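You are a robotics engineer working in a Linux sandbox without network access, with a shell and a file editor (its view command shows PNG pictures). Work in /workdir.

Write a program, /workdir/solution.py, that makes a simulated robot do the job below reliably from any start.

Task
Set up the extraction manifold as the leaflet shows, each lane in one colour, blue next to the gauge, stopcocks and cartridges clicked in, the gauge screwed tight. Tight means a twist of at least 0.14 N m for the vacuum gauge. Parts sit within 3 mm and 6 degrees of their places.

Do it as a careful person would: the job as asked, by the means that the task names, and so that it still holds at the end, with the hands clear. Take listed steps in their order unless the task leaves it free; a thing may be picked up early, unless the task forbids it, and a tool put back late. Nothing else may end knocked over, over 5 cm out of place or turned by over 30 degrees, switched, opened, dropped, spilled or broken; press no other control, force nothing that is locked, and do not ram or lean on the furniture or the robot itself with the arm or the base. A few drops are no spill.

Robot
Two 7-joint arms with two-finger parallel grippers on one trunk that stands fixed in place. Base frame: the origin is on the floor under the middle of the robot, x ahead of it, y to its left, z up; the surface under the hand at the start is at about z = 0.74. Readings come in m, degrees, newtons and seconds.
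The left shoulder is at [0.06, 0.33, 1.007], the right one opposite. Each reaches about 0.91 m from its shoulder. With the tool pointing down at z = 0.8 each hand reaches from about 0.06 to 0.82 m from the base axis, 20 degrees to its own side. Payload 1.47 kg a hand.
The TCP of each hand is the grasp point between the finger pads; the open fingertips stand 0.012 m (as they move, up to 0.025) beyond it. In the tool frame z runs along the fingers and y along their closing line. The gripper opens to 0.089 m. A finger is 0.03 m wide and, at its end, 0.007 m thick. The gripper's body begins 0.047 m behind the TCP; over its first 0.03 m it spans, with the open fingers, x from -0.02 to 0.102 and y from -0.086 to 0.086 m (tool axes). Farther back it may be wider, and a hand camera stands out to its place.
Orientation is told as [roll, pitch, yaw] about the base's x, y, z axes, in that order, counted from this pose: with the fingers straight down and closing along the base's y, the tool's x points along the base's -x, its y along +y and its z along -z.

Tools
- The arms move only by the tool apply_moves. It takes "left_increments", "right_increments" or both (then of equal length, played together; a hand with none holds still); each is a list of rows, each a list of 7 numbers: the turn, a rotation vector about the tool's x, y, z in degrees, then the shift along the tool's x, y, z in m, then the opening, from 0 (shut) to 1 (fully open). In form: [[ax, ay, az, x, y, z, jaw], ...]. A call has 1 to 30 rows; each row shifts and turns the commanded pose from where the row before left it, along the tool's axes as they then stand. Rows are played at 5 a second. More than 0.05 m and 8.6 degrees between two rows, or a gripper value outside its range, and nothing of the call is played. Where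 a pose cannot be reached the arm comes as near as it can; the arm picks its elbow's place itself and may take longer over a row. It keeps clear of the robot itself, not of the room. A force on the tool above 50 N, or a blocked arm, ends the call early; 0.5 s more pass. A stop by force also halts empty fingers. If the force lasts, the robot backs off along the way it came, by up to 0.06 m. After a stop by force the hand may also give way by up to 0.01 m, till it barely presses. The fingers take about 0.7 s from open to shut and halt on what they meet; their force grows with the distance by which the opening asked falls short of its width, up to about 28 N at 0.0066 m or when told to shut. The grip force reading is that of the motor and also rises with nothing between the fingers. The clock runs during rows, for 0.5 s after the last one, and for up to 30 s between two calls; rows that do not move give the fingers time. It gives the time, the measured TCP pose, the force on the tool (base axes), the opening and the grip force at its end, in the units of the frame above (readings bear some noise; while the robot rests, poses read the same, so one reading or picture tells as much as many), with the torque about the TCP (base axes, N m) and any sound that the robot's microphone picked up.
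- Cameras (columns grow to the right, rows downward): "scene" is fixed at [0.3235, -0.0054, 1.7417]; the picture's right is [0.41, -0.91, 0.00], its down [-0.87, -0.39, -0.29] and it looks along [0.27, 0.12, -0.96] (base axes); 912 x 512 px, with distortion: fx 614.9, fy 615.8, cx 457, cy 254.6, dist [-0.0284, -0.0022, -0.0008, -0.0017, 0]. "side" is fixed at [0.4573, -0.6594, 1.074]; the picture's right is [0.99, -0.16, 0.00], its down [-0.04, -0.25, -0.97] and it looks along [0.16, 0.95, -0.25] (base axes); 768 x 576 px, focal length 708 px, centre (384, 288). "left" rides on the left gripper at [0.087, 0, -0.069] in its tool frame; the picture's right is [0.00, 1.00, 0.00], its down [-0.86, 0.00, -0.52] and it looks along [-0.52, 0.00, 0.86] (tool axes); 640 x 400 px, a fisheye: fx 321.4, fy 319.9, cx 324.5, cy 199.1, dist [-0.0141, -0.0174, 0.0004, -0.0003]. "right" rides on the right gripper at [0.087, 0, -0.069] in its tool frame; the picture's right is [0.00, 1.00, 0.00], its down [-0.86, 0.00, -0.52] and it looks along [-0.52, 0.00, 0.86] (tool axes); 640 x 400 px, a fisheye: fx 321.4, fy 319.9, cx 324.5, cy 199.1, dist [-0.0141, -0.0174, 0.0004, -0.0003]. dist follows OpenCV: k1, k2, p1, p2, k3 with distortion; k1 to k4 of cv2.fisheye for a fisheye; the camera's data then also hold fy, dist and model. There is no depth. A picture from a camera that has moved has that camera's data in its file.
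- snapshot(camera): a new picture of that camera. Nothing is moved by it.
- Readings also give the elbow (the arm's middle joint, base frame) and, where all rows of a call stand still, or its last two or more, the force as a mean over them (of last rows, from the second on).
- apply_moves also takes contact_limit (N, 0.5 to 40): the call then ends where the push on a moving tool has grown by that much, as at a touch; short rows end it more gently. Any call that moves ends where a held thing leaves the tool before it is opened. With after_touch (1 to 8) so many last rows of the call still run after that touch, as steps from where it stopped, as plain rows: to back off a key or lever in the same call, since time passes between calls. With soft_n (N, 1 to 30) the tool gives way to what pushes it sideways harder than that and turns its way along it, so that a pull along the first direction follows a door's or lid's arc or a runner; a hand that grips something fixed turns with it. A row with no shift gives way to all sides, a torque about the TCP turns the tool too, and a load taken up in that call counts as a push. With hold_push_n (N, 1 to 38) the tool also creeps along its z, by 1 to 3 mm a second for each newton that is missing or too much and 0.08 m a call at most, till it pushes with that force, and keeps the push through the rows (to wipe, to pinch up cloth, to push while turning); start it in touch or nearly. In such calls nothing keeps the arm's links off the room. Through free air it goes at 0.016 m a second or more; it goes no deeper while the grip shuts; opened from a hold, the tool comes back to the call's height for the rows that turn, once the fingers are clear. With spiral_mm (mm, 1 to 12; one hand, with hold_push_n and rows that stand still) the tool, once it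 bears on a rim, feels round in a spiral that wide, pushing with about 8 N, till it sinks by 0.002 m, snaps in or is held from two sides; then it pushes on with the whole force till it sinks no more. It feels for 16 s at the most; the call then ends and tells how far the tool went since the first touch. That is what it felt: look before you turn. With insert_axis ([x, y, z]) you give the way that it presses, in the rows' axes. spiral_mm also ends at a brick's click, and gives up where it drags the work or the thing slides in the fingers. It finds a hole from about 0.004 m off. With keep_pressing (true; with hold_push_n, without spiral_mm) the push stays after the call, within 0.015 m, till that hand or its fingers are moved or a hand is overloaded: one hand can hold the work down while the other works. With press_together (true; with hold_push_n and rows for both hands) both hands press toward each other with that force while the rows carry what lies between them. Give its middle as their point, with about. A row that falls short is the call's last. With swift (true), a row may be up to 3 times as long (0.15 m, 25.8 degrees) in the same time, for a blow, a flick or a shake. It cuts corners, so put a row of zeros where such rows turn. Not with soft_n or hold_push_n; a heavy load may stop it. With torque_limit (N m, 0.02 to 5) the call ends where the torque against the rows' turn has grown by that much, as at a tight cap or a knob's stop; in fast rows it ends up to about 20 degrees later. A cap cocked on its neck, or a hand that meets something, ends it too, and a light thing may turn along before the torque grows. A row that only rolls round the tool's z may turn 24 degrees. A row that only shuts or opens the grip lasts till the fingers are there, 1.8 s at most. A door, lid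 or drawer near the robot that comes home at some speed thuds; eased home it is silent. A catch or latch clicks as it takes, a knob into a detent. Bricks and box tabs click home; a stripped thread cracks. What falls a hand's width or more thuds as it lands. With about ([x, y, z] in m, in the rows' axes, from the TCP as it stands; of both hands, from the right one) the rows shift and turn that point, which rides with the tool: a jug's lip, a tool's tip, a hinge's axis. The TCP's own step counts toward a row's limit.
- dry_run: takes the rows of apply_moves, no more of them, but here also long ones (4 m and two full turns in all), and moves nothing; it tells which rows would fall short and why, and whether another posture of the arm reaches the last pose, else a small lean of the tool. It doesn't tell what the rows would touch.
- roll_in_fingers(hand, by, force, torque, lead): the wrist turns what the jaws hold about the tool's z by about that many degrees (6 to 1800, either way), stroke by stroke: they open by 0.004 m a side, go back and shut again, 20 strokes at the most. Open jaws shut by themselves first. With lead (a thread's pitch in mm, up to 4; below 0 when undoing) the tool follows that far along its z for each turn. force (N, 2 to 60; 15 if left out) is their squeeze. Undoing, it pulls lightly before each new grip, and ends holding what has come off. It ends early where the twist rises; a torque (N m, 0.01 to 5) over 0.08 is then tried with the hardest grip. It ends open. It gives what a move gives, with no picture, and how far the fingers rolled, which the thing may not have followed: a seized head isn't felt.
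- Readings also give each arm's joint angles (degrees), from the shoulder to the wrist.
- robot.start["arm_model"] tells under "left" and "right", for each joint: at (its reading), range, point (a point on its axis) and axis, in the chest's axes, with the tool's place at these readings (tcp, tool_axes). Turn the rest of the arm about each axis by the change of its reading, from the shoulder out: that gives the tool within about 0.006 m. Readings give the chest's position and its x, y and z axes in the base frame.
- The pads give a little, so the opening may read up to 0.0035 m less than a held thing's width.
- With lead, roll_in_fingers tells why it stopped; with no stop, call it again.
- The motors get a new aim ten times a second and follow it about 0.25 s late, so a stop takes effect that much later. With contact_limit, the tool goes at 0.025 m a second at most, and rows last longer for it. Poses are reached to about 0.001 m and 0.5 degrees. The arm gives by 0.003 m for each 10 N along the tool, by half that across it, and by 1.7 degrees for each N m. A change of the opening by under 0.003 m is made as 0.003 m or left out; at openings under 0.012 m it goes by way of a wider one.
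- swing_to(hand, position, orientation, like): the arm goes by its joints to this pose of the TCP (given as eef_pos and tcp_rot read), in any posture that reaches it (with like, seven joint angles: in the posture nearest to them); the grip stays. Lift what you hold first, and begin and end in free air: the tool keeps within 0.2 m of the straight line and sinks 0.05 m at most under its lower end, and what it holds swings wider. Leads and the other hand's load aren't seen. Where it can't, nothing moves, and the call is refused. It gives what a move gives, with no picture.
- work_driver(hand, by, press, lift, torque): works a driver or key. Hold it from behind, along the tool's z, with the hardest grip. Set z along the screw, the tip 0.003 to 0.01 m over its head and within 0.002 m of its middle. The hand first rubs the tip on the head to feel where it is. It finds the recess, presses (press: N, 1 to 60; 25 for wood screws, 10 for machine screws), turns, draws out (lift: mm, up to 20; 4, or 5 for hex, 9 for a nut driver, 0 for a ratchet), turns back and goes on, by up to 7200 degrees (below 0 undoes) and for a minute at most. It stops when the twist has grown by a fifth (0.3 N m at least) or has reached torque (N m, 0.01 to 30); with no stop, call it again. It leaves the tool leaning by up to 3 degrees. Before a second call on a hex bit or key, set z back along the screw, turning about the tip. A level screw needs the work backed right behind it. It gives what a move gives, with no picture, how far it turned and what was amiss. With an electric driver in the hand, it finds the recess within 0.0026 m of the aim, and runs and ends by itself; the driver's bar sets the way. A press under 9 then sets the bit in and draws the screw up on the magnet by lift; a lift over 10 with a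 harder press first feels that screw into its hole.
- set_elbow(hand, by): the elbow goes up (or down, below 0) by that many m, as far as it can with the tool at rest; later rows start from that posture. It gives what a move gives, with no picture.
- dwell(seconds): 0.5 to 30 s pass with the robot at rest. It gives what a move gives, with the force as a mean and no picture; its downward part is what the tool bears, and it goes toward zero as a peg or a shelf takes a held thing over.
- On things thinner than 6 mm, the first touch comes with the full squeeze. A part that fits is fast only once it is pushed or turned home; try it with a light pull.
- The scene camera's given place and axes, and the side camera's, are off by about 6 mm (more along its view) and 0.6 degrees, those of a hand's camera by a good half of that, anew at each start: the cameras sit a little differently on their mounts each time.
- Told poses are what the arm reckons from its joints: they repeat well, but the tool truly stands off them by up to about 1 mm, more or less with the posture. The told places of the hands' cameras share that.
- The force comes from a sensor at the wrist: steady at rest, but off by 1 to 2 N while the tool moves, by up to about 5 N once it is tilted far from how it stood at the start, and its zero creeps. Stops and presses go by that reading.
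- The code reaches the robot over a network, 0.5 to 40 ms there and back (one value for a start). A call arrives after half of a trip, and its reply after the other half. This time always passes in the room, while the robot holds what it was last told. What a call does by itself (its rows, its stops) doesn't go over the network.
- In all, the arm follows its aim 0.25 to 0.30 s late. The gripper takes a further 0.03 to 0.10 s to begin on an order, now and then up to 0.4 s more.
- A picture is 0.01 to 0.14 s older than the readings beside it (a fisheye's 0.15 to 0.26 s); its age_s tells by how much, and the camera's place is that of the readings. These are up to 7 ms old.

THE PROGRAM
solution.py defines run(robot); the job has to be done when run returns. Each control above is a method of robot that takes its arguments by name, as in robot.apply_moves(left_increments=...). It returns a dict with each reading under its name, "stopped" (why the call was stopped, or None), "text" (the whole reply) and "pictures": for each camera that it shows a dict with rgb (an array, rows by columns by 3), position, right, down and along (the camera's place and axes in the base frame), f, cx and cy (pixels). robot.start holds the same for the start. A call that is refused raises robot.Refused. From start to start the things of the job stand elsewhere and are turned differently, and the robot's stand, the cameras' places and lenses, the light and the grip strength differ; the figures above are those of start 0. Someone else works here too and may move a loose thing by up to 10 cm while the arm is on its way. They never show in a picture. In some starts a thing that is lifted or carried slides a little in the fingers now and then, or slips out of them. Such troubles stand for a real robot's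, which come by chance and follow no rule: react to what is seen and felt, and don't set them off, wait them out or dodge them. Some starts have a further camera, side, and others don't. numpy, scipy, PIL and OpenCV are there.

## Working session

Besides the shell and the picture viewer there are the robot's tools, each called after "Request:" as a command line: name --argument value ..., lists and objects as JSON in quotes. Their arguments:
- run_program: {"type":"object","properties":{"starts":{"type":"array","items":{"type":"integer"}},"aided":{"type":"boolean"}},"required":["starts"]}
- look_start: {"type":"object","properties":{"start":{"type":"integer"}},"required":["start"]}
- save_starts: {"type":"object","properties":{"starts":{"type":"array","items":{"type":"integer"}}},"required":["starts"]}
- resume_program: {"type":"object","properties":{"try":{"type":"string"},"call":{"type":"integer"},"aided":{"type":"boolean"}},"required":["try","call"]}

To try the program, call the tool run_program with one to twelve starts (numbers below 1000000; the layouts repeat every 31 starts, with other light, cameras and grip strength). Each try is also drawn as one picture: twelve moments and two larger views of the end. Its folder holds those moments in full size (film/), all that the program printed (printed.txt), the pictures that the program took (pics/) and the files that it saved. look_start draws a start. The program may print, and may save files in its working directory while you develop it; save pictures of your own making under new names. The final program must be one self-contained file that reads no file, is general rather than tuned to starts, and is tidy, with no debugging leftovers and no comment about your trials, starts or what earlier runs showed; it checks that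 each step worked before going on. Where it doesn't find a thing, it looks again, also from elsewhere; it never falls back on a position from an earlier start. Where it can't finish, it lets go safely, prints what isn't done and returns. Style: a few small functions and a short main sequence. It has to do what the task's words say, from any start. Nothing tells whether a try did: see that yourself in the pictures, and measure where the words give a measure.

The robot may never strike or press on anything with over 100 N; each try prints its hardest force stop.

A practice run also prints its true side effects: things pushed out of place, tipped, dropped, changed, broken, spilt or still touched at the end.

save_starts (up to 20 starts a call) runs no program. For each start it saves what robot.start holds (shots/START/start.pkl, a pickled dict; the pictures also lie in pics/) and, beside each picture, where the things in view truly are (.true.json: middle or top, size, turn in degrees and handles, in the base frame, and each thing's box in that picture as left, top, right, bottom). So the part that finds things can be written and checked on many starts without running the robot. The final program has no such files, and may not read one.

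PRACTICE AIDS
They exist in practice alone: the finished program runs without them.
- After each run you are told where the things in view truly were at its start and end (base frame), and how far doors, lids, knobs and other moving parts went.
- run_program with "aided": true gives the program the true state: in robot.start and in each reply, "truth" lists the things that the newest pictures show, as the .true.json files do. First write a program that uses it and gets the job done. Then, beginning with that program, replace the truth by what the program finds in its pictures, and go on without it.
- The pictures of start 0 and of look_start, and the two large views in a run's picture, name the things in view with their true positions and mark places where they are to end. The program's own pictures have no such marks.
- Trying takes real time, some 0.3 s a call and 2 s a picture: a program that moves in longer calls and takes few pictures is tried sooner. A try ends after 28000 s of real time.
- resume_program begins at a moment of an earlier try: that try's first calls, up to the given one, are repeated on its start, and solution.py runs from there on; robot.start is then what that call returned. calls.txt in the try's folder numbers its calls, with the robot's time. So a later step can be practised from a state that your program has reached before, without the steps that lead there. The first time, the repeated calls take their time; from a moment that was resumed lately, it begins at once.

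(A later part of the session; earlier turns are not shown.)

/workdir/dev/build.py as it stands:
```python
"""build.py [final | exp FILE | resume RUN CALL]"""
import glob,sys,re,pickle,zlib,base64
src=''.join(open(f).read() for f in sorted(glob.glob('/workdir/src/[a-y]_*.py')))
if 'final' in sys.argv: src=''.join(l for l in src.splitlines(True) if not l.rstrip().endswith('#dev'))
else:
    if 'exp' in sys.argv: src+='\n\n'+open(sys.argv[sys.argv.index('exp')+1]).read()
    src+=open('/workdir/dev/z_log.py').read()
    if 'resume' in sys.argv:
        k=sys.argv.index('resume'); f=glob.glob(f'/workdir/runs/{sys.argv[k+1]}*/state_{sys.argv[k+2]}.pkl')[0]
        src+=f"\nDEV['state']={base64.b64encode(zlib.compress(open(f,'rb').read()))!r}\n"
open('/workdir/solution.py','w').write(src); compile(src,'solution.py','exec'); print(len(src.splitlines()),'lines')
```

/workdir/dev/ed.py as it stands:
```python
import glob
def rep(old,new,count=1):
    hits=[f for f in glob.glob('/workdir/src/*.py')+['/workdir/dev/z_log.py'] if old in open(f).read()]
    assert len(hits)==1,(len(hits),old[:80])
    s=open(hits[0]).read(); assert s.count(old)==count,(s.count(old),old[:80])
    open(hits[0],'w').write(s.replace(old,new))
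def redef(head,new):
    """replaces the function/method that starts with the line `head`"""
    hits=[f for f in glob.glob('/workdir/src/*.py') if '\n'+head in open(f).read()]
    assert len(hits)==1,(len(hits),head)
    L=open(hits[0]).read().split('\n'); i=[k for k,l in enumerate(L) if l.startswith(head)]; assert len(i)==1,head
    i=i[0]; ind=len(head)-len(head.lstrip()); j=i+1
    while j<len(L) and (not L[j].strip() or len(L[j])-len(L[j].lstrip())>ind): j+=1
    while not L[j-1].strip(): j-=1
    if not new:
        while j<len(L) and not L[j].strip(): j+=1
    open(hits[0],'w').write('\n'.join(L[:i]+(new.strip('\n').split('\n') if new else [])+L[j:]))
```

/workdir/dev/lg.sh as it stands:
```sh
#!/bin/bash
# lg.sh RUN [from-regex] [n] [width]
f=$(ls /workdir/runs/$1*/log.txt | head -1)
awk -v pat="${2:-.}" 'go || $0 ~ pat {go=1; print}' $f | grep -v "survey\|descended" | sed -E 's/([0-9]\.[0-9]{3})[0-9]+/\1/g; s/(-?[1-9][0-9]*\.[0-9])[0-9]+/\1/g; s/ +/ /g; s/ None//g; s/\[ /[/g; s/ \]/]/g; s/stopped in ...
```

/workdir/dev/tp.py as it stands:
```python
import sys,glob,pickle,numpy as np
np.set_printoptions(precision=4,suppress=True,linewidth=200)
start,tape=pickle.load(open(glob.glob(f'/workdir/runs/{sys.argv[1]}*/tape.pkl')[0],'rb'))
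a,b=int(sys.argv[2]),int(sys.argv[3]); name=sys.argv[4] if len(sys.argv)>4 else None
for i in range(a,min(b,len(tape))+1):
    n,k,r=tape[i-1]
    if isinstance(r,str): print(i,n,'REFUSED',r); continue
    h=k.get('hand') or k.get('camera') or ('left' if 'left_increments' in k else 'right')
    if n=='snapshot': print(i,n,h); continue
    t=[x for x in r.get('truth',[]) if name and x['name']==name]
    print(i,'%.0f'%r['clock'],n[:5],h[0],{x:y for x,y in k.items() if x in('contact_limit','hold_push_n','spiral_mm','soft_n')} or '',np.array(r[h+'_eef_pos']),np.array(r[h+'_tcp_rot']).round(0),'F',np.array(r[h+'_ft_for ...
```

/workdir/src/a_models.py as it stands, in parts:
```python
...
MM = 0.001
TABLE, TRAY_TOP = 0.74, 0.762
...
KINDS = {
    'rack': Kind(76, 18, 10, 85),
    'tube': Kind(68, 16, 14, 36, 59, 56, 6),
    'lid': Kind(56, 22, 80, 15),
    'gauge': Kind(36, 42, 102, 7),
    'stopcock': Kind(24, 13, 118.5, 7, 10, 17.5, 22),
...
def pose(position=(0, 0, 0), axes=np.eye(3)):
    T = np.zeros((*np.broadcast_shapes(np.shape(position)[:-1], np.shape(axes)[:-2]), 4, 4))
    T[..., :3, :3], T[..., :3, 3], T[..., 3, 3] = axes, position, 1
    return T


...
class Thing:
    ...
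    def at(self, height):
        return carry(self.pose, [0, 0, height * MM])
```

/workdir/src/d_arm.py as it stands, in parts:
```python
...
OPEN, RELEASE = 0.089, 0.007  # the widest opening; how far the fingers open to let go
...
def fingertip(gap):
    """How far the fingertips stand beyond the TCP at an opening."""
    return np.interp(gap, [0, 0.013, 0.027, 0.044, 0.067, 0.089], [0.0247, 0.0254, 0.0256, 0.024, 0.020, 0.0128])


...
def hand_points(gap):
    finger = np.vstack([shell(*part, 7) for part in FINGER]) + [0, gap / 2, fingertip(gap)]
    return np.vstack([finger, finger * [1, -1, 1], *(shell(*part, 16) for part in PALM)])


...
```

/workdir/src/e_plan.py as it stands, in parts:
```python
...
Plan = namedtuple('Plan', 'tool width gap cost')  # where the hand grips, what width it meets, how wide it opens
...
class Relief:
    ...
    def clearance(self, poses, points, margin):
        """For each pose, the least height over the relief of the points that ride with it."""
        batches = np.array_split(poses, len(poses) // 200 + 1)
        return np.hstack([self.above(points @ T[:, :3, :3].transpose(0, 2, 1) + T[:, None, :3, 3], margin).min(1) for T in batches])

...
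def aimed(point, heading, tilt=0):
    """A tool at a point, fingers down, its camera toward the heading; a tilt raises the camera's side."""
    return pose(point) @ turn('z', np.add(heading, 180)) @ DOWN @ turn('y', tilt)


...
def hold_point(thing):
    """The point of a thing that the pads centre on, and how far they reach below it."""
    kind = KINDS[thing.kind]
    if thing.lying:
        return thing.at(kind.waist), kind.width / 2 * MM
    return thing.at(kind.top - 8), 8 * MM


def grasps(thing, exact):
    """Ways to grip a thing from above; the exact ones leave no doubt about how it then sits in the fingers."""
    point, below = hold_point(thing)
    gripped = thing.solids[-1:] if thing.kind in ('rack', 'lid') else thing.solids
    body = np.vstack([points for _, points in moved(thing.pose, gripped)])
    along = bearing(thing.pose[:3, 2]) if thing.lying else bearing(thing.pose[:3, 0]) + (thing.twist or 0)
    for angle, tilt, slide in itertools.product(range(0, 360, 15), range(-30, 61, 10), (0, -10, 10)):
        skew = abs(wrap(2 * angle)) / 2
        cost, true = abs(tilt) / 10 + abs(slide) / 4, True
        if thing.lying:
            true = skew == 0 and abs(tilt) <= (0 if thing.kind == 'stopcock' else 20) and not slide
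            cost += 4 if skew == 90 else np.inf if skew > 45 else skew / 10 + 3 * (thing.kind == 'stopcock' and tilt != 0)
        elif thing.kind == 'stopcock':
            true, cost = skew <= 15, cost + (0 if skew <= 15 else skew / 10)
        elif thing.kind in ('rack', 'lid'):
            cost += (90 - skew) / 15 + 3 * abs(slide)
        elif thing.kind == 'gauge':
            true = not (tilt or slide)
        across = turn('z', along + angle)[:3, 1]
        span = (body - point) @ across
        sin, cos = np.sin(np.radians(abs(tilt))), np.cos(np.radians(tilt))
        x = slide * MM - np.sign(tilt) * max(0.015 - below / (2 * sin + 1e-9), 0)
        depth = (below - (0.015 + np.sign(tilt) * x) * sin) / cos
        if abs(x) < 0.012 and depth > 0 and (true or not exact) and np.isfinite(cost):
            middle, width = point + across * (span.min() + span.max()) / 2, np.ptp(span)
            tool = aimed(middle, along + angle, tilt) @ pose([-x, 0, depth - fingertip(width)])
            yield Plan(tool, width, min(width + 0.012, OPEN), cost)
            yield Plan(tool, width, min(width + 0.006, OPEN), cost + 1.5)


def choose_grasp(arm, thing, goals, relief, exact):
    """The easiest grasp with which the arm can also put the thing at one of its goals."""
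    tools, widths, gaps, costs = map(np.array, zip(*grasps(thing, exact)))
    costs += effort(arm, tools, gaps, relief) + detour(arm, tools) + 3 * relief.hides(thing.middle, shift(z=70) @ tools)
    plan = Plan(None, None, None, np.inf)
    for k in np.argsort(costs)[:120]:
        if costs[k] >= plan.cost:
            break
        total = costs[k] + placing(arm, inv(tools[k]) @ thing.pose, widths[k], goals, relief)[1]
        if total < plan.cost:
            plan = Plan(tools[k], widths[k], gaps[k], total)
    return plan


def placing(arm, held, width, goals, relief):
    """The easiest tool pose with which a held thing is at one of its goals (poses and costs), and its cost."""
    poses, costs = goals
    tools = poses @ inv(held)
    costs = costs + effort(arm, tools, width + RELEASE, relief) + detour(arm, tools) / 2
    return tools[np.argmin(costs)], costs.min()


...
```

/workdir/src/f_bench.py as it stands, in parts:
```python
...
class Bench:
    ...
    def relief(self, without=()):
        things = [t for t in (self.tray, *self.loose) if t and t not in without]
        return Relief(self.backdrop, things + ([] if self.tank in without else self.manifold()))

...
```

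```bash
cd /workdir; dev/lg.sh 025_start72 . 70 170; python3 dev/tp.py 025_start72 1 111 "yellow stopcock" | awk '{k=$(NF-1); if(k!=p) print; p=k}'
```

```text
 0 #441 p0 ===== green cartridge
 866 #446 p1 hover green cartridge 0.405 False
 880 #457 p5 make room green cartridge 34.3 34.3 17 [err [-1.4 0.8 0.5] tilt 89]
 888 #460 p6 hover green cartridge 34.3 False ((0.747), ([0.717, -0.997, 0.]),) [err [-0.7 -0.2 0.5] tilt 89]
 888 #460 p6 plan right 33.8 aside 0.070 [0.9 -0.4 -0.] [-0. 0. -1.]
 895 #463 p6 gripped green cartridge 0.022 0.058 0.070
 897 #464 p6 lifted 0.014 [err [-5.2 -0.5 -0.2] tilt 89]
 904 #467 p6 put down [0.232 0.116 1.4] [err [-1.8 6. -1.6] tilt 89]
 912 #472 p7 hover green cartridge 2.9 False ((0.880), ([-4.9, 2.4, 1.1]),) [err [-0.8 0.8 0.5] tilt 89]
 912 #472 p7 plan right 2.2 direct 0.031 [0.4 0.9 -0.] [-0. -0. -1.]
 916 #475 p8 hover green cartridge 2.2 False ((0.896), ([0.021, -0.172, 0.]),) [err [-0.7 0.6 0.5] tilt 89]
 916 #475 p8 plan right 2.1 direct 0.031 [0.4 0.9 -0.] [-0. -0. -1.]
 922 #478 p8 gripped green cartridge 0.014 0.019 0.031
 924 #479 p8 lifted 0.014 [err [-0.4 1. 0.] tilt 89]
 929 #483 p9 measure cartridge 3 3 3 [-3.3 0.497 0.174] [err [-0.2 -0.6 0.2] yaw -0.1]
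 939 #489 p9 lower [0.398 -0.138 5.7] TOUCH [-1.3 -1. 2.9] [err [-0.8 0.3 0.3] tilt 1]
 940 #490 p9 lower [0.298 -0.338 3.3] TOUCH [-1.3 -0.9 1.9] [err [-0.8 0.2 0.]]
 943 #491 p9 press [0.397 -0.009 0.914] [-5.4 -4.4 18.5] heard: snap
 953 #498 p10 inspect green cartridge 0.619 0.112 0.225 0.020 [0.238 0.32 0.] [err [0.1 0.8 1.5]]
 953 #498 p10 FITTED green cartridge [err [0.1 0.8 1.5]]
 953 #498 p10 ===== yellow cartridge
 957 #501 p11 hover yellow cartridge 1.1 False ((0.889), ([1.9, -0.076, 0.]),) [err [0.6 -0. 0.5] tilt 89]
 957 #501 p11 plan right 0.878 direct 0.031 [1. -0.1 -0.] [-0. 0. -1.]
 964 #504 p11 gripped yellow cartridge 0.014 0.019 0.031
 967 #505 p11 lifted 0.014 [err [0.5 1.2 0.2] tilt 88]
 972 #510 p12 measure cartridge 2 2 2 [-0.139 0.278 0.04] [err [0.5 -0.1 0.] yaw 0.3]
 981 #516 p12 lower [-0.153 -0.339 7.5] TOUCH [-2.1 -1.5 1.8] [err [3. -0.4 1.] tilt 4]
 982 #517 p12 lower [-0.253 -0.239 3.7] TOUCH [-1.4 -0.9 0.9] [err [2.9 -0.5 0.2] tilt 4]
 986 #518 p12 press [0.396 0.058 0.915] [-5.2 -4.7 15.2] heard: snap
 994 #524 p13 inspect yellow cartridge 0.606 0.109 0.417 0.037 [-2.2 0.28 0.] [err [-1.1 0.2 1.5] tilt 3]
 994 #524 p13 FITTED yellow cartridge [err [-1.1 0.2 1.5] tilt 3]
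 994 #524 p13 ===== red cartridge
 997 #527 p14 hover red cartridge 0.869 False ((0.799), ([0.89 , 1.2, 0.]),) [err [-0.7 0.8 0.]]
 997 #527 p14 plan right 0.352 direct 0.031 [0.5 -0.9 -0.] [-0. 0. -1.]
 1003 #530 p14 gripped red cartridge 0.018 0.019 0.031
 1005 #531 p14 lifted 0.018 [err [-1.1 0.9 0.]]
 1012 #536 p15 measure cartridge 1 1 1 [0.275 2.1 -0.] [err [0.3 -0.1 -0.] yaw 0.0]
 1019 #541 p15 lower [0.268 0.368 5.5] TOUCH [-0.1 -0.2 0.3] [err [0.4 0.4 -0.] tilt 1]
 1021 #542 p15 lower [0.368 0.468 2.2] TOUCH [-0.2 -0.5 0.] [err [0.7 0.5 -0.3] tilt 1]
 1024 #543 p15 press [0.415 0.098 0.954] [0. -0.2 8.5] heard: snap
 1030 #548 p16 inspect red cartridge 0.690 0.124 0.447 0.040 [0.442 0.555 0.] [err [0.7 0.5 1.5] tilt 2]
 1030 #548 p16 FITTED red cartridge [err [0.7 0.5 1.5] tilt 2]
 1037 #552 p16 END cpu 12.5
1 862 swing r  [ 0.4063 -0.0143  0.9998] [  3.   0. -60.] F [-0.4 -0.4 -0.4] w 0.026 0.1   ([0.409, 0.054, 0.867], -86.0, 0)
5 snapshot right
6 869 swing r  [ 0.3286 -0.6603  1.0004] [  0.   0. 180.] F [-0.6 -0.6 -0.1] w 0.0308 0.0   ([0.409, 0.054, 0.867], -86.0, 0)
7 snapshot scene
8 872 swing r  [ 0.6497 -0.1916  0.9288] [  -0.   -0. -165.] F [-0.2 -0.1 -0.7] w 0.0308 0.1   ([0.409, 0.054, 0.867], -86.0, 0)
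10 snapshot right
11 874 swing r  [ 0.7248 -0.1991  0.9298] [   0.   10. -165.] F [-0.2 -0.3 -0.4] w 0.0308 0.2   ([0.409, 0.054, 0.867], -86.0, 0)
13 snapshot right
14 878 swing r  [0.3788 0.0418 0.9397] [  -0.    0. -165.] F [-0.3 -0.3 -0.4] w 0.0308 0.1   ([0.409, 0.054, 0.867], -86.0, 0)
16 snapshot right
17 887 swing r  [0.373  0.0331 0.9225] [  0.   0. 158.] F [-0.4 -0.5 -0.4] w 0.0308 0.0   ([0.409, 0.054, 0.867], -86.0, 0)
19 snapshot right
20 890 apply r  [0.3747 0.0313 0.9225] [ -0.  -0. 159.] F [-0.3 -0.3 -0.6] w 0.07 0.0   ([0.409, 0.054, 0.867], -86.0, 0)
22 895 apply r  [0.3706 0.0289 0.8749] [  0.   0. 158.] F [-8.3 -8.3  6.1] w 0.022 25.5   ([0.409, 0.055, 0.866], -74.0, 0)
31 snapshot right
32 914 swing r  [0.5792 0.0126 0.8448] [   0.    0. -116.] F [-0.4 -0.5 -0.6] w 0.0312 0.1   ([0.409, 0.056, 0.866], -74.0, 0)
34 snapshot right
35 917 apply r  [0.5793 0.0126 0.8449] [   0.    0. -116.] F [-0.4 -0.4 -0.5] w 0.0312 0.0   ([0.409, 0.056, 0.866], -74.0, 0)
42 snapshot right
43 930 swing r  [ 0.3572 -0.0047  1.0125] [  3.  16. 174.] F [-0.6 -0.6 -0.6] w 0.014 27.5   ([0.409, 0.056, 0.866], -74.0, 0)
57 snapshot right
58 955 swing r  [ 0.6382 -0.3081  0.8455] [  0.   0. 176.] F [-0.3 -0.7 -0.5] w 0.026 0.0   ([0.409, 0.056, 0.866], -74.0, 0)
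60 snapshot right
61 958 apply r  [ 0.6397 -0.3093  0.8454] [  0.   0. 176.] F [ 0.  -0.7 -0.5] w 0.0308 0.0   ([0.409, 0.056, 0.866], -74.0, 0)
69 snapshot right
70 974 swing r  [0.3657 0.0171 1.0138] [  3.  18. 174.] F [-0.6 -0.4 -0.2] w 0.0136 28.0   ([0.409, 0.056, 0.866], -74.0, 0)
83 snapshot right
84 996 swing r  [ 0.5968 -0.3195  0.8695] [ -0.  -0. 120.] F [-0.1 -0.3 -1. ] w 0.026 0.0   ([0.409, 0.056, 0.866], -74.0, 0)
86 snapshot right
87 998 apply r  [ 0.5975 -0.3174  0.8695] [  0.   0. 120.] F [-0.2 -0.4 -0.3] w 0.0308 0.1   ([0.409, 0.056, 0.866], -74.0, 0)
95 snapshot right
96 1013 swing r  [0.389  0.0798 0.9987] [ -3.   0. 150.] F [-0.5 -0.4 -0.6] w 0.0176 27.5   ([0.409, 0.056, 0.866], -74.0, 0)
107 snapshot right
108 1032 apply l  [0.3298 0.6596 1.0196] [   0.    0. -180.] F [ 0.6  0.7 -0.1] w 0.0304 0.0   ([0.409, 0.056, 0.866], -74.0, 0)
```

```bash
cd /workdir/dev; cat w5.py; cat fake.py | head -40; grep -h "gripped" ../runs/02[123]*/log.txt | awk '{if ($(NF-1)-$(NF-2)>0.006) print}' | cut -c1-100
```

```text
from fake import *
import replay
class Done(Exception): pass
def fake_draw(b,arm,way):
    S=pose(way)
    for t in b.loose:
        if level_under(t.middle,[b.tray])>TABLE: t.pose=S@t.pose
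    b.tray.pose=S@b.tray.pose; b.tray_drawn+=way; WORD.append('T%d@%d>'%(norm(way)*1000,bearing(way)))
def fake_pick(b,arm,kind,colour,reserved=()):
    for _ in range(6):
        t=b.known(kind,colour)
        hand,plan,goals=plan_for(b,arm,t,reserved)
        if plan.cost>REGRASP and kind in PARTS and make_room(b,hand,t,reserved): continue
        WORD.append('%s%s%s%.0f'%('('+colour[0]+kind[0]+')' if reserved else '','L' if hand is b.left else '','a' if goals else '',plan.cost))
        if not goals or np.isinf(plan.cost): return True
        held=inv(plan.tool)@t.pose; t.pose=placing(hand,held,plan.width,goals,b.relief([t]))[0]@held; WORD.append('>'); return
replay.draw_tray=fake_draw; replay.pick=fake_pick
for n in ([int(a) for a in sys.argv[1:]] or range(31)):
    b=true_bench(n); b.loose=[t for t in b.loose if t.kind!='rack']; b.fitted=[Thing('rack',None,seat('rack'))]
    b.left.mount=b.right.mount=CAMERA.copy(); t0=time.time()
    lid=[t for t in b.loose if t.kind=='lid']; cs,rs=zip(*(tank_route(b,m) for m in ([],lid,lid+[t for t in b.loose if t.lying]))); k=np.argmin(np.add(cs,(0,4,12))); route=rs[k]
    if route: b.tank.pose=pose(route[-1])@b.tank.pose
    out=[]
    if k: b.loose=[t for t in b.loose if t.kind!='lid']
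    for step,thing in job():
        if step is not fit or thing.kind=='rack': continue
        WORD=[]
        if b.known(thing.kind,thing.colour):
            for _ in range(3):
                if fake_pick(b,b.right if thing.kind!='lid' else b.left,thing.kind,thing.colour): break
            b.loose.remove(b.known(thing.kind,thing.colour))
        out.append(''.join(WORD) or '-'); b.fitted.append(Thing(thing.kind,thing.colour,seat(thing.kind,thing.colour),0,thing.twist))
    print(n,k,*out[:4],'|',*out[4:6],'|',*out[6:10],'|',*out[10:],' %.0fs'%(time.time()-t0),flush=True)
from replay import *
import json
class Fake:
    def __init__(s,n): s.start=pickle.load(open(f'/workdir/shots/{n}/start.pkl','rb'))
def truth(n):
    T={}
    for f in sorted(glob.glob(f'/workdir/shots/{n}/pics/*.true.json')):
        T.update({t['name']:t for t in json.load(open(f))['things']})
    return T
def true_bench(n):
    DEV['file']=open('/tmp/replay.log','w')
    r=Fake(n); b=Bench(r); T=truth(n)
    pic=r.start['pictures']['scene']; v=View(pic,pose(pic['position'],np.array([pic['right'],pic['down'],pic['along']]).T))
    t=T['manifold tank']; b.tank=Thing('tank',None,flat(*t['centre'][:2],TABLE,t['yaw'])@shift(-24))
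    t_x=t['centre'][0]
    g=T['vacuum gauge']; b.loose=[Thing('gauge',None,flat(*g['centre'][:2],TRAY_TOP,0),1)]
    yaw=g['yaw']+90
    b.tray=Thing('tray',None,flat(*g['centre'][:2],TABLE,yaw)@shift(85))
    for k,nm in (('rack','tube rack'),('lid','manifold lid')): b.loose.append(Thing(k,None,flat(*T[nm]['centre'][:2],TABLE,T[nm]['yaw']),1))
    for c in LANES:
        for k in PARTS:
            t=T.get(c+' '+NAMES.get(k,k))
            if not t: continue
            if t['tilt']<5: P=flat(*t['centre'][:2],TABLE+KINDS[k].stowed*MM,t['yaw']-90); tw=0 if k=='stopcock' else None
            else: P=flat(*t['centre'][:2],0,t['yaw']-90)@laid(k,TABLE)@shift(z=-MID[k]); tw=80 if k=='stopcock' else None
            if k=='stopcock': P=P@turn('z',tw)@shift(-3.35)@turn('z',-tw)
            b.loose.append(Thing(k,c,P,1,tw))
    b.backdrop=find_backdrop(v,[b.tray,*b.loose,b.tank])
    b.backdrop[:,:int((t_x+0.07-CORNER[0])/Relief.CELL)]=TABLE-0.004
    for a in (b.left,b.right):
        a.reply=dict(r.start); a.reply[a.name+'_joint angles']=posture(a.side,aimed([0.5,0.1*a.side,0.95],0)[None])[0][0]
    return b
  528 #262 p41 gripped the yellow stopcock 0.010 0.025 0.031
  615 #321 p48 gripped the yellow stopcock 0.013 0.020 0.032
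  804 #445 p63 gripped the blue cartridge 0.015 0.033 0.045
  444 #213 p34 gripped the green stopcock 0.013 0.020 0.026
  663 #356 p52 gripped the red cartridge 0.014 0.047 0.059
  759 #411 p59 gripped the blue cartridge 0.015 0.033 0.045
  531 #269 p44 gripped the yellow stopcock 0.013 0.020 0.032
```

```bash
cd /workdir/dev; (python3 w5.py > /tmp/w5_before.txt 2>&1 &) ; sleep 2; python3 - <<'E'
from ed import *
rep("        return thing.at(kind.waist), kind.width / 2 * MM\n","        return thing.at(kind.waist), (kind.width / 2 - 2 * (thing.middle[2] > TRAY_TOP)) * MM\n")
rep("""            middle, width = point + across * (span.min() + span.max()) / 2, np.ptp(span)
            tool = aimed(middle, along + angle, tilt) @ pose([-x, 0, depth - fingertip(width)])
            yield Plan(tool, width, min(width + 0.012, OPEN), cost)
            yield Plan(tool, width, min(width + 0.006, OPEN), cost + 1.5)
""","""            width = KINDS[thing.kind].width * MM if thing.lying and 0 < skew < 90 else np.ptp(span)  # the grip turns it straight
            middle = point + across * (span.min() + span.max()) / 2
            tool = aimed(middle, along + angle, tilt) @ pose([-x, 0, depth - fingertip(width)])
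            yield Plan(tool, width, min(np.ptp(span) + 0.012, OPEN), cost)
            yield Plan(tool, width, min(np.ptp(span) + 0.006, OPEN), cost + 1.5)
""")
rep("""        total = costs[k] + placing(arm, inv(tools[k]) @ thing.pose, widths[k], goals, relief)[1]
        if total < plan.cost:
            plan = Plan(tools[k], widths[k], gaps[k], total)
""","""        closing = np.arange(widths[k], gaps[k], 0.008).round(3)
        if all(relief.clearance(tools[k:k + 1], hand_points(gap), 0) > 0 for gap in closing):
            total = costs[k] + placing(arm, inv(tools[k]) @ thing.pose, widths[k], goals, relief)[1]
            plan = min(plan, Plan(tools[k], widths[k], gaps[k], total), key=lambda option: option.cost)
""")
E
python3 w5.py > /tmp/w5_after.txt 2>&1; sleep 20; diff <(sed 's/ *[0-9]*s$//' /tmp/w5_before.txt) <(sed 's/ *[0-9]*s$//' /tmp/w5_after.txt); wc -l /tmp/w5_*.txt; grep -c inf /tmp/w5_*.txt
```

```text
Still running in the background as job /tmp/bash_jobs.1000/a9a51a327865 (pid 7464).
```

```bash
cat /tmp/bash_jobs.1000/a9a51a327865/stdout; cut -c1-150 /tmp/w5_after.txt
```

```text
5c5
< 4 0 2 2 1 2 | L0 0 | 1 a35>5 7 T20@90>(yc)a2>3 | 2 1 1 1
---
> 4 0 2 2 1 2 | L0 0 | 1 a35>5 7 T20@44>(yc)a1>3 | 2 1 1 1
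  31 /tmp/w5_after.txt
  31 /tmp/w5_before.txt
  62 total
/tmp/w5_after.txt:2
/tmp/w5_before.txt:2
0 0 3 2 1 3 | L1 0 | T20@-90>L10 2 6 4 | 2 1 3 1  21s
1 0 3 2 1 4 | L1 0 | 5 3 T20@-87>5 5 | 2 T20@47>2 2 1  17s
2 0 3 2 1 3 | L1 0 | T20@-90>L11 a31>5 4 5 | 2 1 1 1  28s
3 0 4 2 1 3 | L8 0 | T36@-132>5 a32>L9 4 5 | 4 0 0 0  22s
4 0 2 2 1 2 | L0 0 | 1 a35>5 7 T20@44>(yc)a1>3 | 2 1 1 1  25s
5 0 4 2 1 4 | L1 0 | 6 2 1 5 | a32>1 1 1 1  12s
6 0 2 2 1 2 | L1 0 | 6 a32>5 T20@-135>4 1 | 3 0 1 2  29s
7 0 3 1 1 3 | L1 0 | a34>4 a34>4 7 T20@-135>3 | 1 0 2 0  25s
8 0 4 2 1 3 | L1 0 | 2 T20@-94>a34>4 1 6 | 2 1 a32>1 1  25s
9 0 3 2 1 3 | L1 0 | 6 La38>L8 1 (rc)a4>3 | a34>1 1 2 2  20s
10 0 3 2 1 3 | L1 0 | T20@-90>4 a33>4 4 1 | T36@90>inf 1 1 0  16s
11 0 2 2 1 3 | L2 0 | 5 T36@-135>a30>6 5 0 | 8 0 0 5  18s
12 0 3 2 1 4 | L1 1 | 6 4 1 T36@91>(rc)a1>3 | 2 1 2 1  14s
13 0 3 2 1 3 | L1 0 | 2 La40>5 T36@-135>4 1 | 5 1 1 3  25s
14 0 4 1 0 3 | L2 0 | 6 1 0 5 | 5 4 0 0  7s
15 0 3 1 1 4 | L1 0 | T20@-135>8 a31>4 4 3 | a30>1 0 1 T36@90>3  25s
16 0 3 2 1 3 | L1 0 | 1 T20@131>a38>5 5 5 | 2 0 1 1  19s
17 0 3 2 1 3 | L1 0 | a31>4 a34>4 6 4 | 2 1 1 1  18s
18 0 4 1 0 3 | L1 0 | 1 a32>8 T36@-133>3 4 | 4 2 1 0  15s
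19 0 4 1 1 3 | L1 0 | 1 a34>L8 5 T20@92>5 | a34>1 0 1 1  28s
20 0 3 3 1 4 | L0 1 | 2 3 1 1 | 1 1 3 1  6s
21 0 3 2 1 3 | L1 0 | T36@-45>3 a33>4 4 3 | 2 3 1 1  25s
22 0 3 2 1 3 | L1 0 | 1 T36@-134>a35>4 1 6 | 1 T36@91>inf 1 1  30s
23 0 4 1 1 3 | L1 0 | T20@-155>6 7 3 4 | 4 0 0 0  18s
24 0 2 2 1 2 | L0 0 | 6 a34>4 3 T36@-90>4 | 2 0 1 1  23s
25 0 3 2 1 3 | L1 0 | 6 3 5 4 | a35>1 1 1 2  10s
26 1 3 1 1 3 | - 0 | T20@-90>3 a35>5 0 0 | 6 1 T36@90>(rc)a3>1 2  24s
27 1 4 5 1 4 | - 0 | 5 La38>5 4 4 | 3 1 2 1  17s
28 0 3 1 0 3 | L1 0 | 6 T20@-135>4 1 1 | a36>1 6 0 1  16s
29 0 3 1 1 3 | L1 0 | 1 2 1 5 | 1 1 T36@45>1 1  10s
30 0 2 1 0 3 | L2 0 | T36@-122>3 a34>L9 0 4 | a30>1 4 0 0  28s
```

```bash
cd /workdir; python3 dev/build.py
```

```text
1606 lines
```

Request:
run_program --starts '[84,103,64,67,68,70]' --aided true

```text
start 84: the program ran to its end; ended at 848 s after 481 calls; force stops 0; side effects: none; picture: runs/026_start84/film.png
truly, at the start (base frame, m): manifold tank middle [0.703, 0.136, 0.795], turned 89.0 degrees; tube rack middle [0.547, 0.143, 0.778], turned 64.0 degrees; manifold lid middle [0.724, 0.37, 0.768], turned -22.0 degrees; red collection tube middle [0.682, -0.125, 0.78], turned 91.0 degrees; yellow collection tube middle [0.59, -0.127, 0.78], turned 91.0 degrees; green collection tube middle [0.727, -0.124, 0.78], turned 91.0 degrees; blue collection tube middle [0.636, -0.126, 0.78], turned 91.0 degrees; red stopcock middle [0.63, -0.046, 0.77], turned -89.0 degrees; red cartridge middle [0.635, -0.086, 0.781], turned 91.0 degrees; yellow stopcock middle [0.782, -0.063, 0.745], turned -65.0 degrees; yellow cartridge middle [0.712, -0.218, 0.748], turned 157.0 degrees; green stopcock middle [0.676, -0.045, 0.77],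 turned -89.0 degrees; green cartridge middle [0.54, -0.181, 0.748], turned -165.0 degrees; blue stopcock middle [0.584, -0.047, 0.77], turned -89.0 degrees; blue cartridge middle [0.727, -0.084, 0.781], turned 91.0 degrees; vacuum gauge middle [0.539, -0.088, 0.78], turned -89.0 degrees
truly, at the end (base frame, m): manifold tank middle [0.406, 0.037, 0.795], turned 90.0 degrees; tube rack middle [0.405, 0.013, 0.788], turned 90.0 degrees; manifold lid middle [0.407, 0.014, 0.848], turned 90.0 degrees; red collection tube middle [0.406, -0.06, 0.788], turned -163.0 degrees; yellow collection tube middle [0.405, -0.021, 0.788], turned 33.0 degrees; green collection tube middle [0.405, 0.048, 0.788], turned 121.0 degrees; blue collection tube middle [0.405, 0.087, 0.788], turned 14.0 degrees; red stopcock middle [0.41, -0.059, 0.867], turned 87.0 degrees; red cartridge middle [0.408, -0.058, 0.91], turned 76.0 degrees; yellow stopcock middle [0.411, -0.021, 0.867], turned 88.0 degrees; yellow cartridge middle [0.407, -0.021, 0.91], turned -3.0 degrees; green stopcock middle [0.411, 0.049, 0.867], turned 87.0 degrees; green cartridge middle [0.407, 0.049, 0.91], turned -3.0 degrees; blue stopcock middle [0.411, 0.087, 0.867], turned 88.0 degrees; blue cartridge middle [0.407, 0.088, 0.91], turned 85.0 degrees; vacuum gauge middle [0.407, 0.15, 0.858], turned 29.0 degrees
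The manifold is set up.

start 103: the program ran to its end; ended at 814 s after 398 calls; force stops 0; side effects: none; picture: runs/026_start103/film.png
truly, at the start (base frame, m): manifold tank middle [0.713, 0.027, 0.795], turned -90.0 degrees; tube rack middle [0.496, 0.001, 0.778], turned -113.0 degrees; manifold lid middle [0.669, 0.307, 0.768], turned 65.0 degrees; red collection tube middle [0.738, -0.235, 0.78], turned 90.0 degrees; yellow collection tube middle [0.646, -0.235, 0.78], turned 90.0 degrees; green collection tube middle [0.784, -0.235, 0.78], turned 90.0 degrees; blue collection tube middle [0.692, -0.235, 0.78], turned 90.0 degrees; red stopcock middle [0.688, -0.155, 0.77], turned -90.0 degrees; red cartridge middle [0.598, -0.318, 0.775], turned -40.0 degrees; yellow stopcock middle [0.825, -0.128, 0.745], turned 10.0 degrees; yellow cartridge middle [0.636, -0.309, 0.748], turned 90.0 degrees; green stopcock middle [0.72, -0.121, 0.745], turned 97.0 degrees; green cartridge middle [0.646, -0.195, 0.781], turned 90.0 degrees; blue stopcock middle [0.631, -0.101, 0.745], turned 124.0 degrees; blue cartridge middle [0.779, -0.279, 0.748], turned -172.0 degrees; vacuum gauge middle [0.596, -0.195, 0.78], turned -90.0 degrees
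truly, at the end (base frame, m): manifold tank middle [0.408, 0.0, 0.795], turned -89.0 degrees; tube rack middle [0.406, 0.024, 0.788], turned -89.0 degrees; manifold lid middle [0.669, 0.307, 0.768], turned 65.0 degrees; red collection tube middle [0.722, -0.235, 0.78], turned 90.0 degrees; yellow collection tube middle [0.63, -0.235, 0.78], turned 90.0 degrees; green collection tube middle [0.768, -0.235, 0.78], turned 90.0 degrees; blue collection tube middle [0.648, -0.078, 0.748], turned -80.0 degrees; red stopcock middle [0.673, -0.155, 0.77], turned -90.0 degrees; red cartridge middle [0.598, -0.318, 0.775], turned -40.0 degrees; yellow stopcock middle [0.825, -0.128, 0.745], turned 10.0 degrees; yellow cartridge middle [0.636, -0.309, 0.748], turned 90.0 degrees; green stopcock middle [0.72, -0.121, 0.745], turned 97.0 degrees; green cartridge middle [0.63, -0.195, 0.781], turned 90.0 degrees; blue stopcock middle [0.631, -0.101, 0.745], turned 124.0 degrees; blue cartridge middle [0.779, -0.279, 0.748], turned -172.0 degrees; vacuum gauge middle [0.58, -0.195, 0.78], turned -90.0 degrees
Trouble: the blue tube slipped out of the fingers.
Trouble: the fingers met something on their way to the blue tube.
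Trouble: there is no good grip for the blue tube.
Trouble: there is no good grip for the blue tube.
Trouble: there is no good grip for the blue tube.
Trouble: the fingers missed the blue tube.
Stopped: gave up on the blue tube. Not fitted: the blue tube, the green tube, the yellow tube, the red tube, the lid, the gauge, the green stopcock, the yellow stopcock, the blue stopcock, the red stopcock, the blue cartridge, the green cartridge, the yellow cartridge, the red cartridge

start 64: the program ran to its end; ended at 970 s after 520 calls; force stops 0; side effects: none; picture: runs/026_start64/film.png
truly, at the start (base frame, m): manifold tank middle [0.653, 0.203, 0.795], turned -81.0 degrees; tube rack middle [0.415, 0.213, 0.778], turned 41.0 degrees; manifold lid middle [0.628, 0.455, 0.768], turned -2.0 degrees; red collection tube middle [0.688, -0.085, 0.78], turned 90.0 degrees; yellow collection tube middle [0.596, -0.085, 0.78], turned 90.0 degrees; green collection tube middle [0.734, -0.085, 0.78], turned 90.0 degrees; blue collection tube middle [0.642, -0.085, 0.78], turned 90.0 degrees; red stopcock middle [0.638, -0.005, 0.77], turned -90.0 degrees; red cartridge middle [0.642, -0.045, 0.781], turned 90.0 degrees; yellow stopcock middle [0.725, 0.031, 0.745], turned 129.0 degrees; yellow cartridge middle [0.607, -0.164, 0.748], turned -158.0 degrees; green stopcock middle [0.677, 0.03, 0.745], turned 81.0 degrees; green cartridge middle [0.596, -0.045, 0.781], turned 90.0 degrees; blue stopcock middle [0.596, 0.046, 0.745], turned -141.0 degrees; blue cartridge middle [0.734, -0.045, 0.781], turned 90.0 degrees; vacuum gauge middle [0.546, -0.045, 0.78], turned -90.0 degrees
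truly, at the end (base frame, m): manifold tank middle [0.363, 0.03, 0.795], turned -80.0 degrees; tube rack middle [0.359, 0.052, 0.788], turned -80.0 degrees; manifold lid middle [0.36, 0.053, 0.848], turned -80.0 degrees; red collection tube middle [0.346, 0.125, 0.788], turned 71.0 degrees; yellow collection tube middle [0.352, 0.087, 0.788], turned 86.0 degrees; green collection tube middle [0.365, 0.018, 0.788], turned 144.0 degrees; blue collection tube middle [0.372, -0.019, 0.788], turned 100.0 degrees; red stopcock middle [0.343, 0.124, 0.867], turned -78.0 degrees; red cartridge middle [0.347, 0.125, 0.91], turned 56.0 degrees; yellow stopcock middle [0.35, 0.086, 0.867], turned -80.0 degrees; yellow cartridge middle [0.353, 0.087, 0.91], turned -11.0 degrees; green stopcock middle [0.363, 0.018, 0.867], turned -79.0 degrees; green cartridge middle [0.366, 0.019, 0.91], turned 64.0 degrees; blue stopcock middle [0.369, -0.02, 0.867], turned -81.0 degrees; blue cartridge middle [0.373, -0.019, 0.91], turned 101.0 degrees; vacuum gauge middle [0.384, -0.081, 0.858], turned -131.0 degrees
Trouble: the left arm finds no free way.
Trouble: the left arm finds no free way.
The manifold is set up.

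start 67: the program ran to its end; ended at 277 s after 175 calls; force stops 0; side effects: none; picture: runs/026_start67/film.png
truly, at the start (base frame, m): manifold tank middle [0.702, 0.178, 0.795], turned -74.0 degrees; tube rack middle [0.504, 0.232, 0.778], turned 131.0 degrees; manifold lid middle [0.516, 0.417, 0.768], turned 8.0 degrees; red collection tube middle [0.68, -0.075, 0.78], turned 93.0 degrees; yellow collection tube middle [0.588, -0.08, 0.78], turned 93.0 degrees; green collection tube middle [0.725, -0.072, 0.78], turned 93.0 degrees; blue collection tube middle [0.634, -0.077, 0.78], turned 93.0 degrees; red stopcock middle [0.625, 0.002, 0.77], turned -87.0 degrees; red cartridge middle [0.631, -0.037, 0.781], turned 93.0 degrees; yellow stopcock middle [0.717, 0.008, 0.77], turned -87.0 degrees; yellow cartridge middle [0.677, -0.035, 0.781], turned 93.0 degrees; green stopcock middle [0.671, 0.005, 0.77], turned -87.0 degrees; green cartridge middle [0.584, -0.141, 0.748], turned -153.0 degrees; blue stopcock middle [0.579, 0.0, 0.77], turned -87.0 degrees; blue cartridge middle [0.806, -0.078, 0.748], turned -23.0 degrees; vacuum gauge middle [0.535, -0.043, 0.78], turned -87.0 degrees
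truly, at the end (base frame, m): manifold tank middle [0.366, -0.024, 0.795], turned -72.0 degrees; tube rack middle [0.357, -0.003, 0.788], turned -72.0 degrees; manifold lid middle [0.442, 0.43, 0.768], turned 11.0 degrees; red collection tube middle [0.335, 0.068, 0.788], turned -96.0 degrees; yellow collection tube middle [0.346, 0.031, 0.788], turned 37.0 degrees; green collection tube middle [0.368, -0.036, 0.788], turned -160.0 degrees; blue collection tube middle [0.379, -0.073, 0.788], turned 111.0 degrees; red stopcock middle [0.625, 0.002, 0.77], turned -87.0 degrees; red cartridge middle [0.631, -0.037, 0.781], turned 93.0 degrees; yellow stopcock middle [0.717, 0.008, 0.77], turned -87.0 degrees; yellow cartridge middle [0.677, -0.035, 0.781], turned 93.0 degrees; green stopcock middle [0.671, 0.005, 0.77], turned -87.0 degrees; green cartridge middle [0.584, -0.141, 0.748], turned -153.0 degrees; blue stopcock middle [0.579, 0.0, 0.77], turned -87.0 degrees; blue cartridge middle [0.806, -0.078, 0.748], turned -23.0 degrees; vacuum gauge middle [0.535, -0.043, 0.78], turned -87.0 degrees
Trouble: the tank or the tray is not to be seen.
Trouble: the tank or the tray is not to be seen.
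Trouble: the tank or the tray is not to be seen.
Trouble: the tank or the tray is not to be seen.
Trouble: the tank or the tray is not to be seen.
Trouble: the tank or the tray is not to be seen.
Stopped: gave up on the lid. Not fitted: the lid, the gauge, the green stopcock, the yellow stopcock, the blue stopcock, the red stopcock, the blue cartridge, the green cartridge, the yellow cartridge, the red cartridge

start 68: the program ran to its end; ended at 995 s after 556 calls; force stops 0; side effects: none; picture: runs/026_start68/film.png
truly, at the start (base frame, m): manifold tank middle [0.663, 0.127, 0.795], turned -90.0 degrees; tube rack middle [0.496, 0.175, 0.778], turned 166.0 degrees; manifold lid middle [0.606, 0.329, 0.768], turned 8.0 degrees; red collection tube middle [0.688, -0.135, 0.78], turned 90.0 degrees; yellow collection tube middle [0.596, -0.135, 0.78], turned 90.0 degrees; green collection tube middle [0.734, -0.135, 0.78], turned 90.0 degrees; blue collection tube middle [0.642, -0.135, 0.78], turned 90.0 degrees; red stopcock middle [0.638, -0.055, 0.77], turned -90.0 degrees; red cartridge middle [0.554, -0.203, 0.748], turned -45.0 degrees; yellow stopcock middle [0.714, -0.017, 0.745], turned -175.0 degrees; yellow cartridge middle [0.688, -0.095, 0.781], turned 90.0 degrees; green stopcock middle [0.684, -0.055, 0.77], turned -90.0 degrees; green cartridge middle [0.596, -0.095, 0.781], turned 90.0 degrees; blue stopcock middle [0.576, -0.006, 0.746], turned 63.0 degrees; blue cartridge middle [0.773, -0.075, 0.748], turned -98.0 degrees; vacuum gauge middle [0.546, -0.095, 0.78], turned -90.0 degrees
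truly, at the end (base frame, m): manifold tank middle [0.404, 0.0, 0.795], turned -89.0 degrees; tube rack middle [0.402, 0.023, 0.788], turned -89.0 degrees; manifold lid middle [0.404, 0.023, 0.848], turned -89.0 degrees; red collection tube middle [0.401, 0.095, 0.788], turned 62.0 degrees; yellow collection tube middle [0.402, 0.058, 0.788], turned 87.0 degrees; green collection tube middle [0.403, -0.012, 0.788], turned 171.0 degrees; blue collection tube middle [0.403, -0.05, 0.788], turned 75.0 degrees; red stopcock middle [0.4, 0.096, 0.867], turned -88.0 degrees; red cartridge middle [0.403, 0.096, 0.91], turned 174.0 degrees; yellow stopcock middle [0.4, 0.058, 0.867], turned -88.0 degrees; yellow cartridge middle [0.404, 0.058, 0.91], turned 110.0 degrees; green stopcock middle [0.401, -0.012, 0.867], turned -87.0 degrees; green cartridge middle [0.405, -0.011, 0.911], turned 9.0 degrees; blue stopcock middle [0.401, -0.05, 0.867], turned -90.0 degrees; blue cartridge middle [0.405, -0.05, 0.91], turned 137.0 degrees; vacuum gauge middle [0.405, -0.113, 0.858], turned -111.0 degrees
Trouble: the rack has slid in the fingers.
Trouble: the green cartridge is not in its place.
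The manifold is set up.

start 70: the program ran to its end; ended at 816 s after 472 calls; force stops 0; side effects: none; picture: runs/026_start70/film.png
truly, at the start (base frame, m): manifold tank middle [0.719, 0.148, 0.795], turned 108.0 degrees; tube rack middle [0.555, 0.212, 0.778], turned -74.0 degrees; manifold lid middle [0.705, 0.414, 0.768], turned -173.0 degrees; red collection tube middle [0.685, -0.128, 0.78], turned 86.0 degrees; yellow collection tube middle [0.593, -0.121, 0.78], turned 86.0 degrees; green collection tube middle [0.731, -0.131, 0.78], turned 86.0 degrees; blue collection tube middle [0.639, -0.125, 0.78], turned 86.0 degrees; red stopcock middle [0.641, -0.045, 0.77], turned -94.0 degrees; red cartridge middle [0.642, -0.085, 0.781], turned 86.0 degrees; yellow stopcock middle [0.784, -0.088, 0.745], turned 139.0 degrees; yellow cartridge middle [0.818, -0.14, 0.748], turned -132.0 degrees; green stopcock middle [0.687, -0.048, 0.77], turned -94.0 degrees; green cartridge middle [0.588, -0.234, 0.748], turned 74.0 degrees; blue stopcock middle [0.595, -0.041, 0.77], turned -94.0 degrees; blue cartridge middle [0.734, -0.092, 0.781], turned 86.0 degrees; vacuum gauge middle [0.546, -0.078, 0.78], turned -94.0 degrees
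truly, at the end (base frame, m): manifold tank middle [0.414, 0.118, 0.795], turned 108.0 degrees; tube rack middle [0.421, 0.096, 0.788], turned 108.0 degrees; manifold lid middle [0.422, 0.097, 0.848], turned 108.0 degrees; red collection tube middle [0.444, 0.026, 0.788], turned 30.0 degrees; yellow collection tube middle [0.432, 0.062, 0.788], turned 45.0 degrees; green collection tube middle [0.411, 0.129, 0.788], turned -75.0 degrees; blue collection tube middle [0.399, 0.166, 0.788], turned 88.0 degrees; red stopcock middle [0.449, 0.029, 0.867], turned 107.0 degrees; red cartridge middle [0.445, 0.029, 0.91], turned 27.0 degrees; yellow stopcock middle [0.437, 0.065, 0.867], turned 109.0 degrees; yellow cartridge middle [0.433, 0.064, 0.91], turned 153.0 degrees; green stopcock middle [0.415, 0.131, 0.867], turned 106.0 degrees; green cartridge middle [0.411, 0.13, 0.91], turned -29.0 degrees; blue stopcock middle [0.403, 0.168, 0.867], turned 107.0 degrees; blue cartridge middle [0.399, 0.167, 0.91], turned 102.0 degrees; vacuum gauge middle [0.378, 0.225, 0.858], turned -37.0 degrees
The manifold is set up.
```

```bash
cd /workdir; dev/lg.sh 026_start103 "===== the blue tube" 60 170
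```

```text
 117 #69 p15 ===== blue tube
 124 #72 p16 hover blue tube 3.1 False ((0.848), ([-0.384, 0.194, 0.]),) [err [1.1 0.5 0.]]
 124 #72 p16 plan right 3.0 direct 0.028 [-0.9 0.5 -0.] [0. -0. -1.]
 131 #75 p16 gripped blue tube 0.015 0.016 0.028
 133 #76 p16 lifted 0.015 [err [0.9 0.3 -0.1]]
 136 #78 p16 text: ['heard: thud', 'stopped (right hand): held thing left tool; commanded pose is now measured one']
 136 #78 p16 TROUBLE blue tube slipped out of fingers
 156 #88 p18 inspect blue tube 0.523 0.093 0.924 0.139 [2.1 1.0 0.] [err [-55.4 -132.2 40.] tilt 91]
 174 #98 p21 awkward blue tube 35.5 [err [315.4 -357.5 0.] tilt 91]
 200 #110 p25 make room blue tube 35.9 35.9 13 [err [316.1 -357.7 0.] tilt 91]
 213 #113 p26 hover blue tube 35.9 False
 236 #125 p30 make room blue tube inf 39.3 (([-0.02, 0. , 0.]),) 14 [err [365.2 -363.6 0.] tilt 91]
 249 #127 p30 on tray [0.248 -0.956 0.9] [-0.02 0. 0.] [0. 0. 0.047]
 250 #128 p30 text: []
 253 #129 p30 text: []
 272 #139 p33 tray drawn [-0.018 0.002 0.] -359.2
 300 #155 p38 make room blue tube 33.4 33.4 13 [err [-0.3 2.4 0.] tilt 91]
 308 #159 p39 hover blue tube 33.4 False ((0.650), ([0.976, -1.2, 0.]),) [err [0.7 1.2 0.] tilt 91]
 308 #159 p39 plan right 31.5 aside 0.078 [1. 0. -0.2] [-0.2 -0. -1.]
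 312 #161 p39 TROUBLE fingers met something on their way to blue tube
 328 #170 p41 inspect blue tube 0.528 0.097 0.916 0.141 [2.0 1.1 0.] [err [-55.3 -132.1 40.] tilt 91]
 362 #189 p46 awkward blue tube 32.3 [err [0.5 2. 0.] tilt 91]
 364 #192 p47 make room blue tube 32.1 32.1 13 [err [0.5 1.9 0.] tilt 91]
 370 #195 p48 hover blue tube 32.1 False ((0.670), ([0.146, -0.568, 0.]),) [err [1.2 1.3 0.] tilt 91]
 370 #195 p48 plan right 31.4 aside 0.078 [1. 0. -0.2] [-0.2 -0. -1.]
 377 #198 p48 gripped blue tube 0.068 0.066 0.078
 379 #199 p48 lifted 0.068 [err [0.4 -0.1 -0.]]
 386 #201 p48 put down [0.73 -0.851 0.3] [err [-1. 1. 0.]]
 389 #203 p48 awkward blue tube 26.3 [err [-1. 1. 0.]]
 393 #206 p49 make room blue tube 25.1 25.1 13 [err [2. 1.3 0.]]
 402 #209 p50 hover blue tube 25.1 False ((0.521), ([-0.314, 0.042, 0.]),) [err [1.7 1.4 0.]]
 402 #209 p50 plan right 25.1 aside 0.028 [1. -0. -0.] [-0. 0. -1.]
 410 #212 p50 gripped blue tube 0.015 0.016 0.028
 412 #213 p50 lifted 0.015 [err [1.3 1.5 -0.4]]
 417 #215 p50 put down [-0.039 0.679 0.2] [err [2. 0. 0.]]
 420 #217 p50 awkward blue tube 25.1 [err [2. 0. 0.]]
 424 #220 p51 make room blue tube 25.1 25.1 13 [err [1.6 1.6 0.]]
 432 #223 p52 hover blue tube 25.1 False ((0.513), ([0.197, -0.012, 0.]),) [err [1.8 0.5 0.]]
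 432 #223 p52 plan right 25.1 aside 0.028 [1. 0. -0.] [-0. -0. -1.]
 440 #226 p52 gripped blue tube 0.015 0.016 0.028
 442 #227 p52 lifted 0.015 [err [1.8 1.2 -0.2]]
 447 #229 p52 put down [-0.097 -0.187 0.301] [err [2. 1. 0.]]
 450 #231 p52 awkward blue tube 25.1 [err [2. 1. 0.]]
 453 #234 p53 make room blue tube 25.1 25.1 13 [err [1.7 1.3 0.]]
 462 #237 p54 hover blue tube 25.1 False ((0.511), ([-0.001, 0.128, 0.]),) [err [1.7 2.6 0.]]
 462 #237 p54 plan right 25.1 aside 0.028 [1. -0.1 -0.] [-0. 0. -1.]
 470 #240 p54 gripped blue tube 0.015 0.016 0.028
 472 #241 p54 lifted 0.015 [err [1. 1. -0.4]]
 477 #243 p54 put down [-0.037 0.115 -0.002] [err [2. 1. -1.]]
 480 #245 p54 TROUBLE there is no good grip for blue tube
 497 #254 p56 inspect blue tube 0.528 0.095 0.926 0.140 [1.8 1.4 0.] [err [-186.5 -46.7 40.] tilt 91]
 497 #254 p56 awkward blue tube 25.8 [err [1.7 0.4 0.] tilt 91]
 501 #257 p57 make room blue tube 26.0 26.0 13 [err [51.8 2.4 0.] tilt 91]
 510 #260 p58 hover blue tube 26.0 False ((0.488), ([-0.079, -0.462, 0.]),) [err [1.7 2.5 0.] tilt 91]
 510 #260 p58 plan right 25.1 aside 0.028 [1. -0. -0.] [-0. 0. -1.]
 517 #263 p58 gripped blue tube 0.015 0.016 0.028
 519 #264 p58 lifted 0.015 [err [2. 1. -0.5] tilt 91]
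 524 #266 p58 put down [0.621 0.168 -0.001] [err [1. 1. -1.] tilt 91]
 527 #268 p58 awkward blue tube 25.1 [err [1. 1. 0.] tilt 91]
 530 #271 p59 make room blue tube 25.1 25.1 13 [err [1.9 2.4 0.] tilt 91]
```

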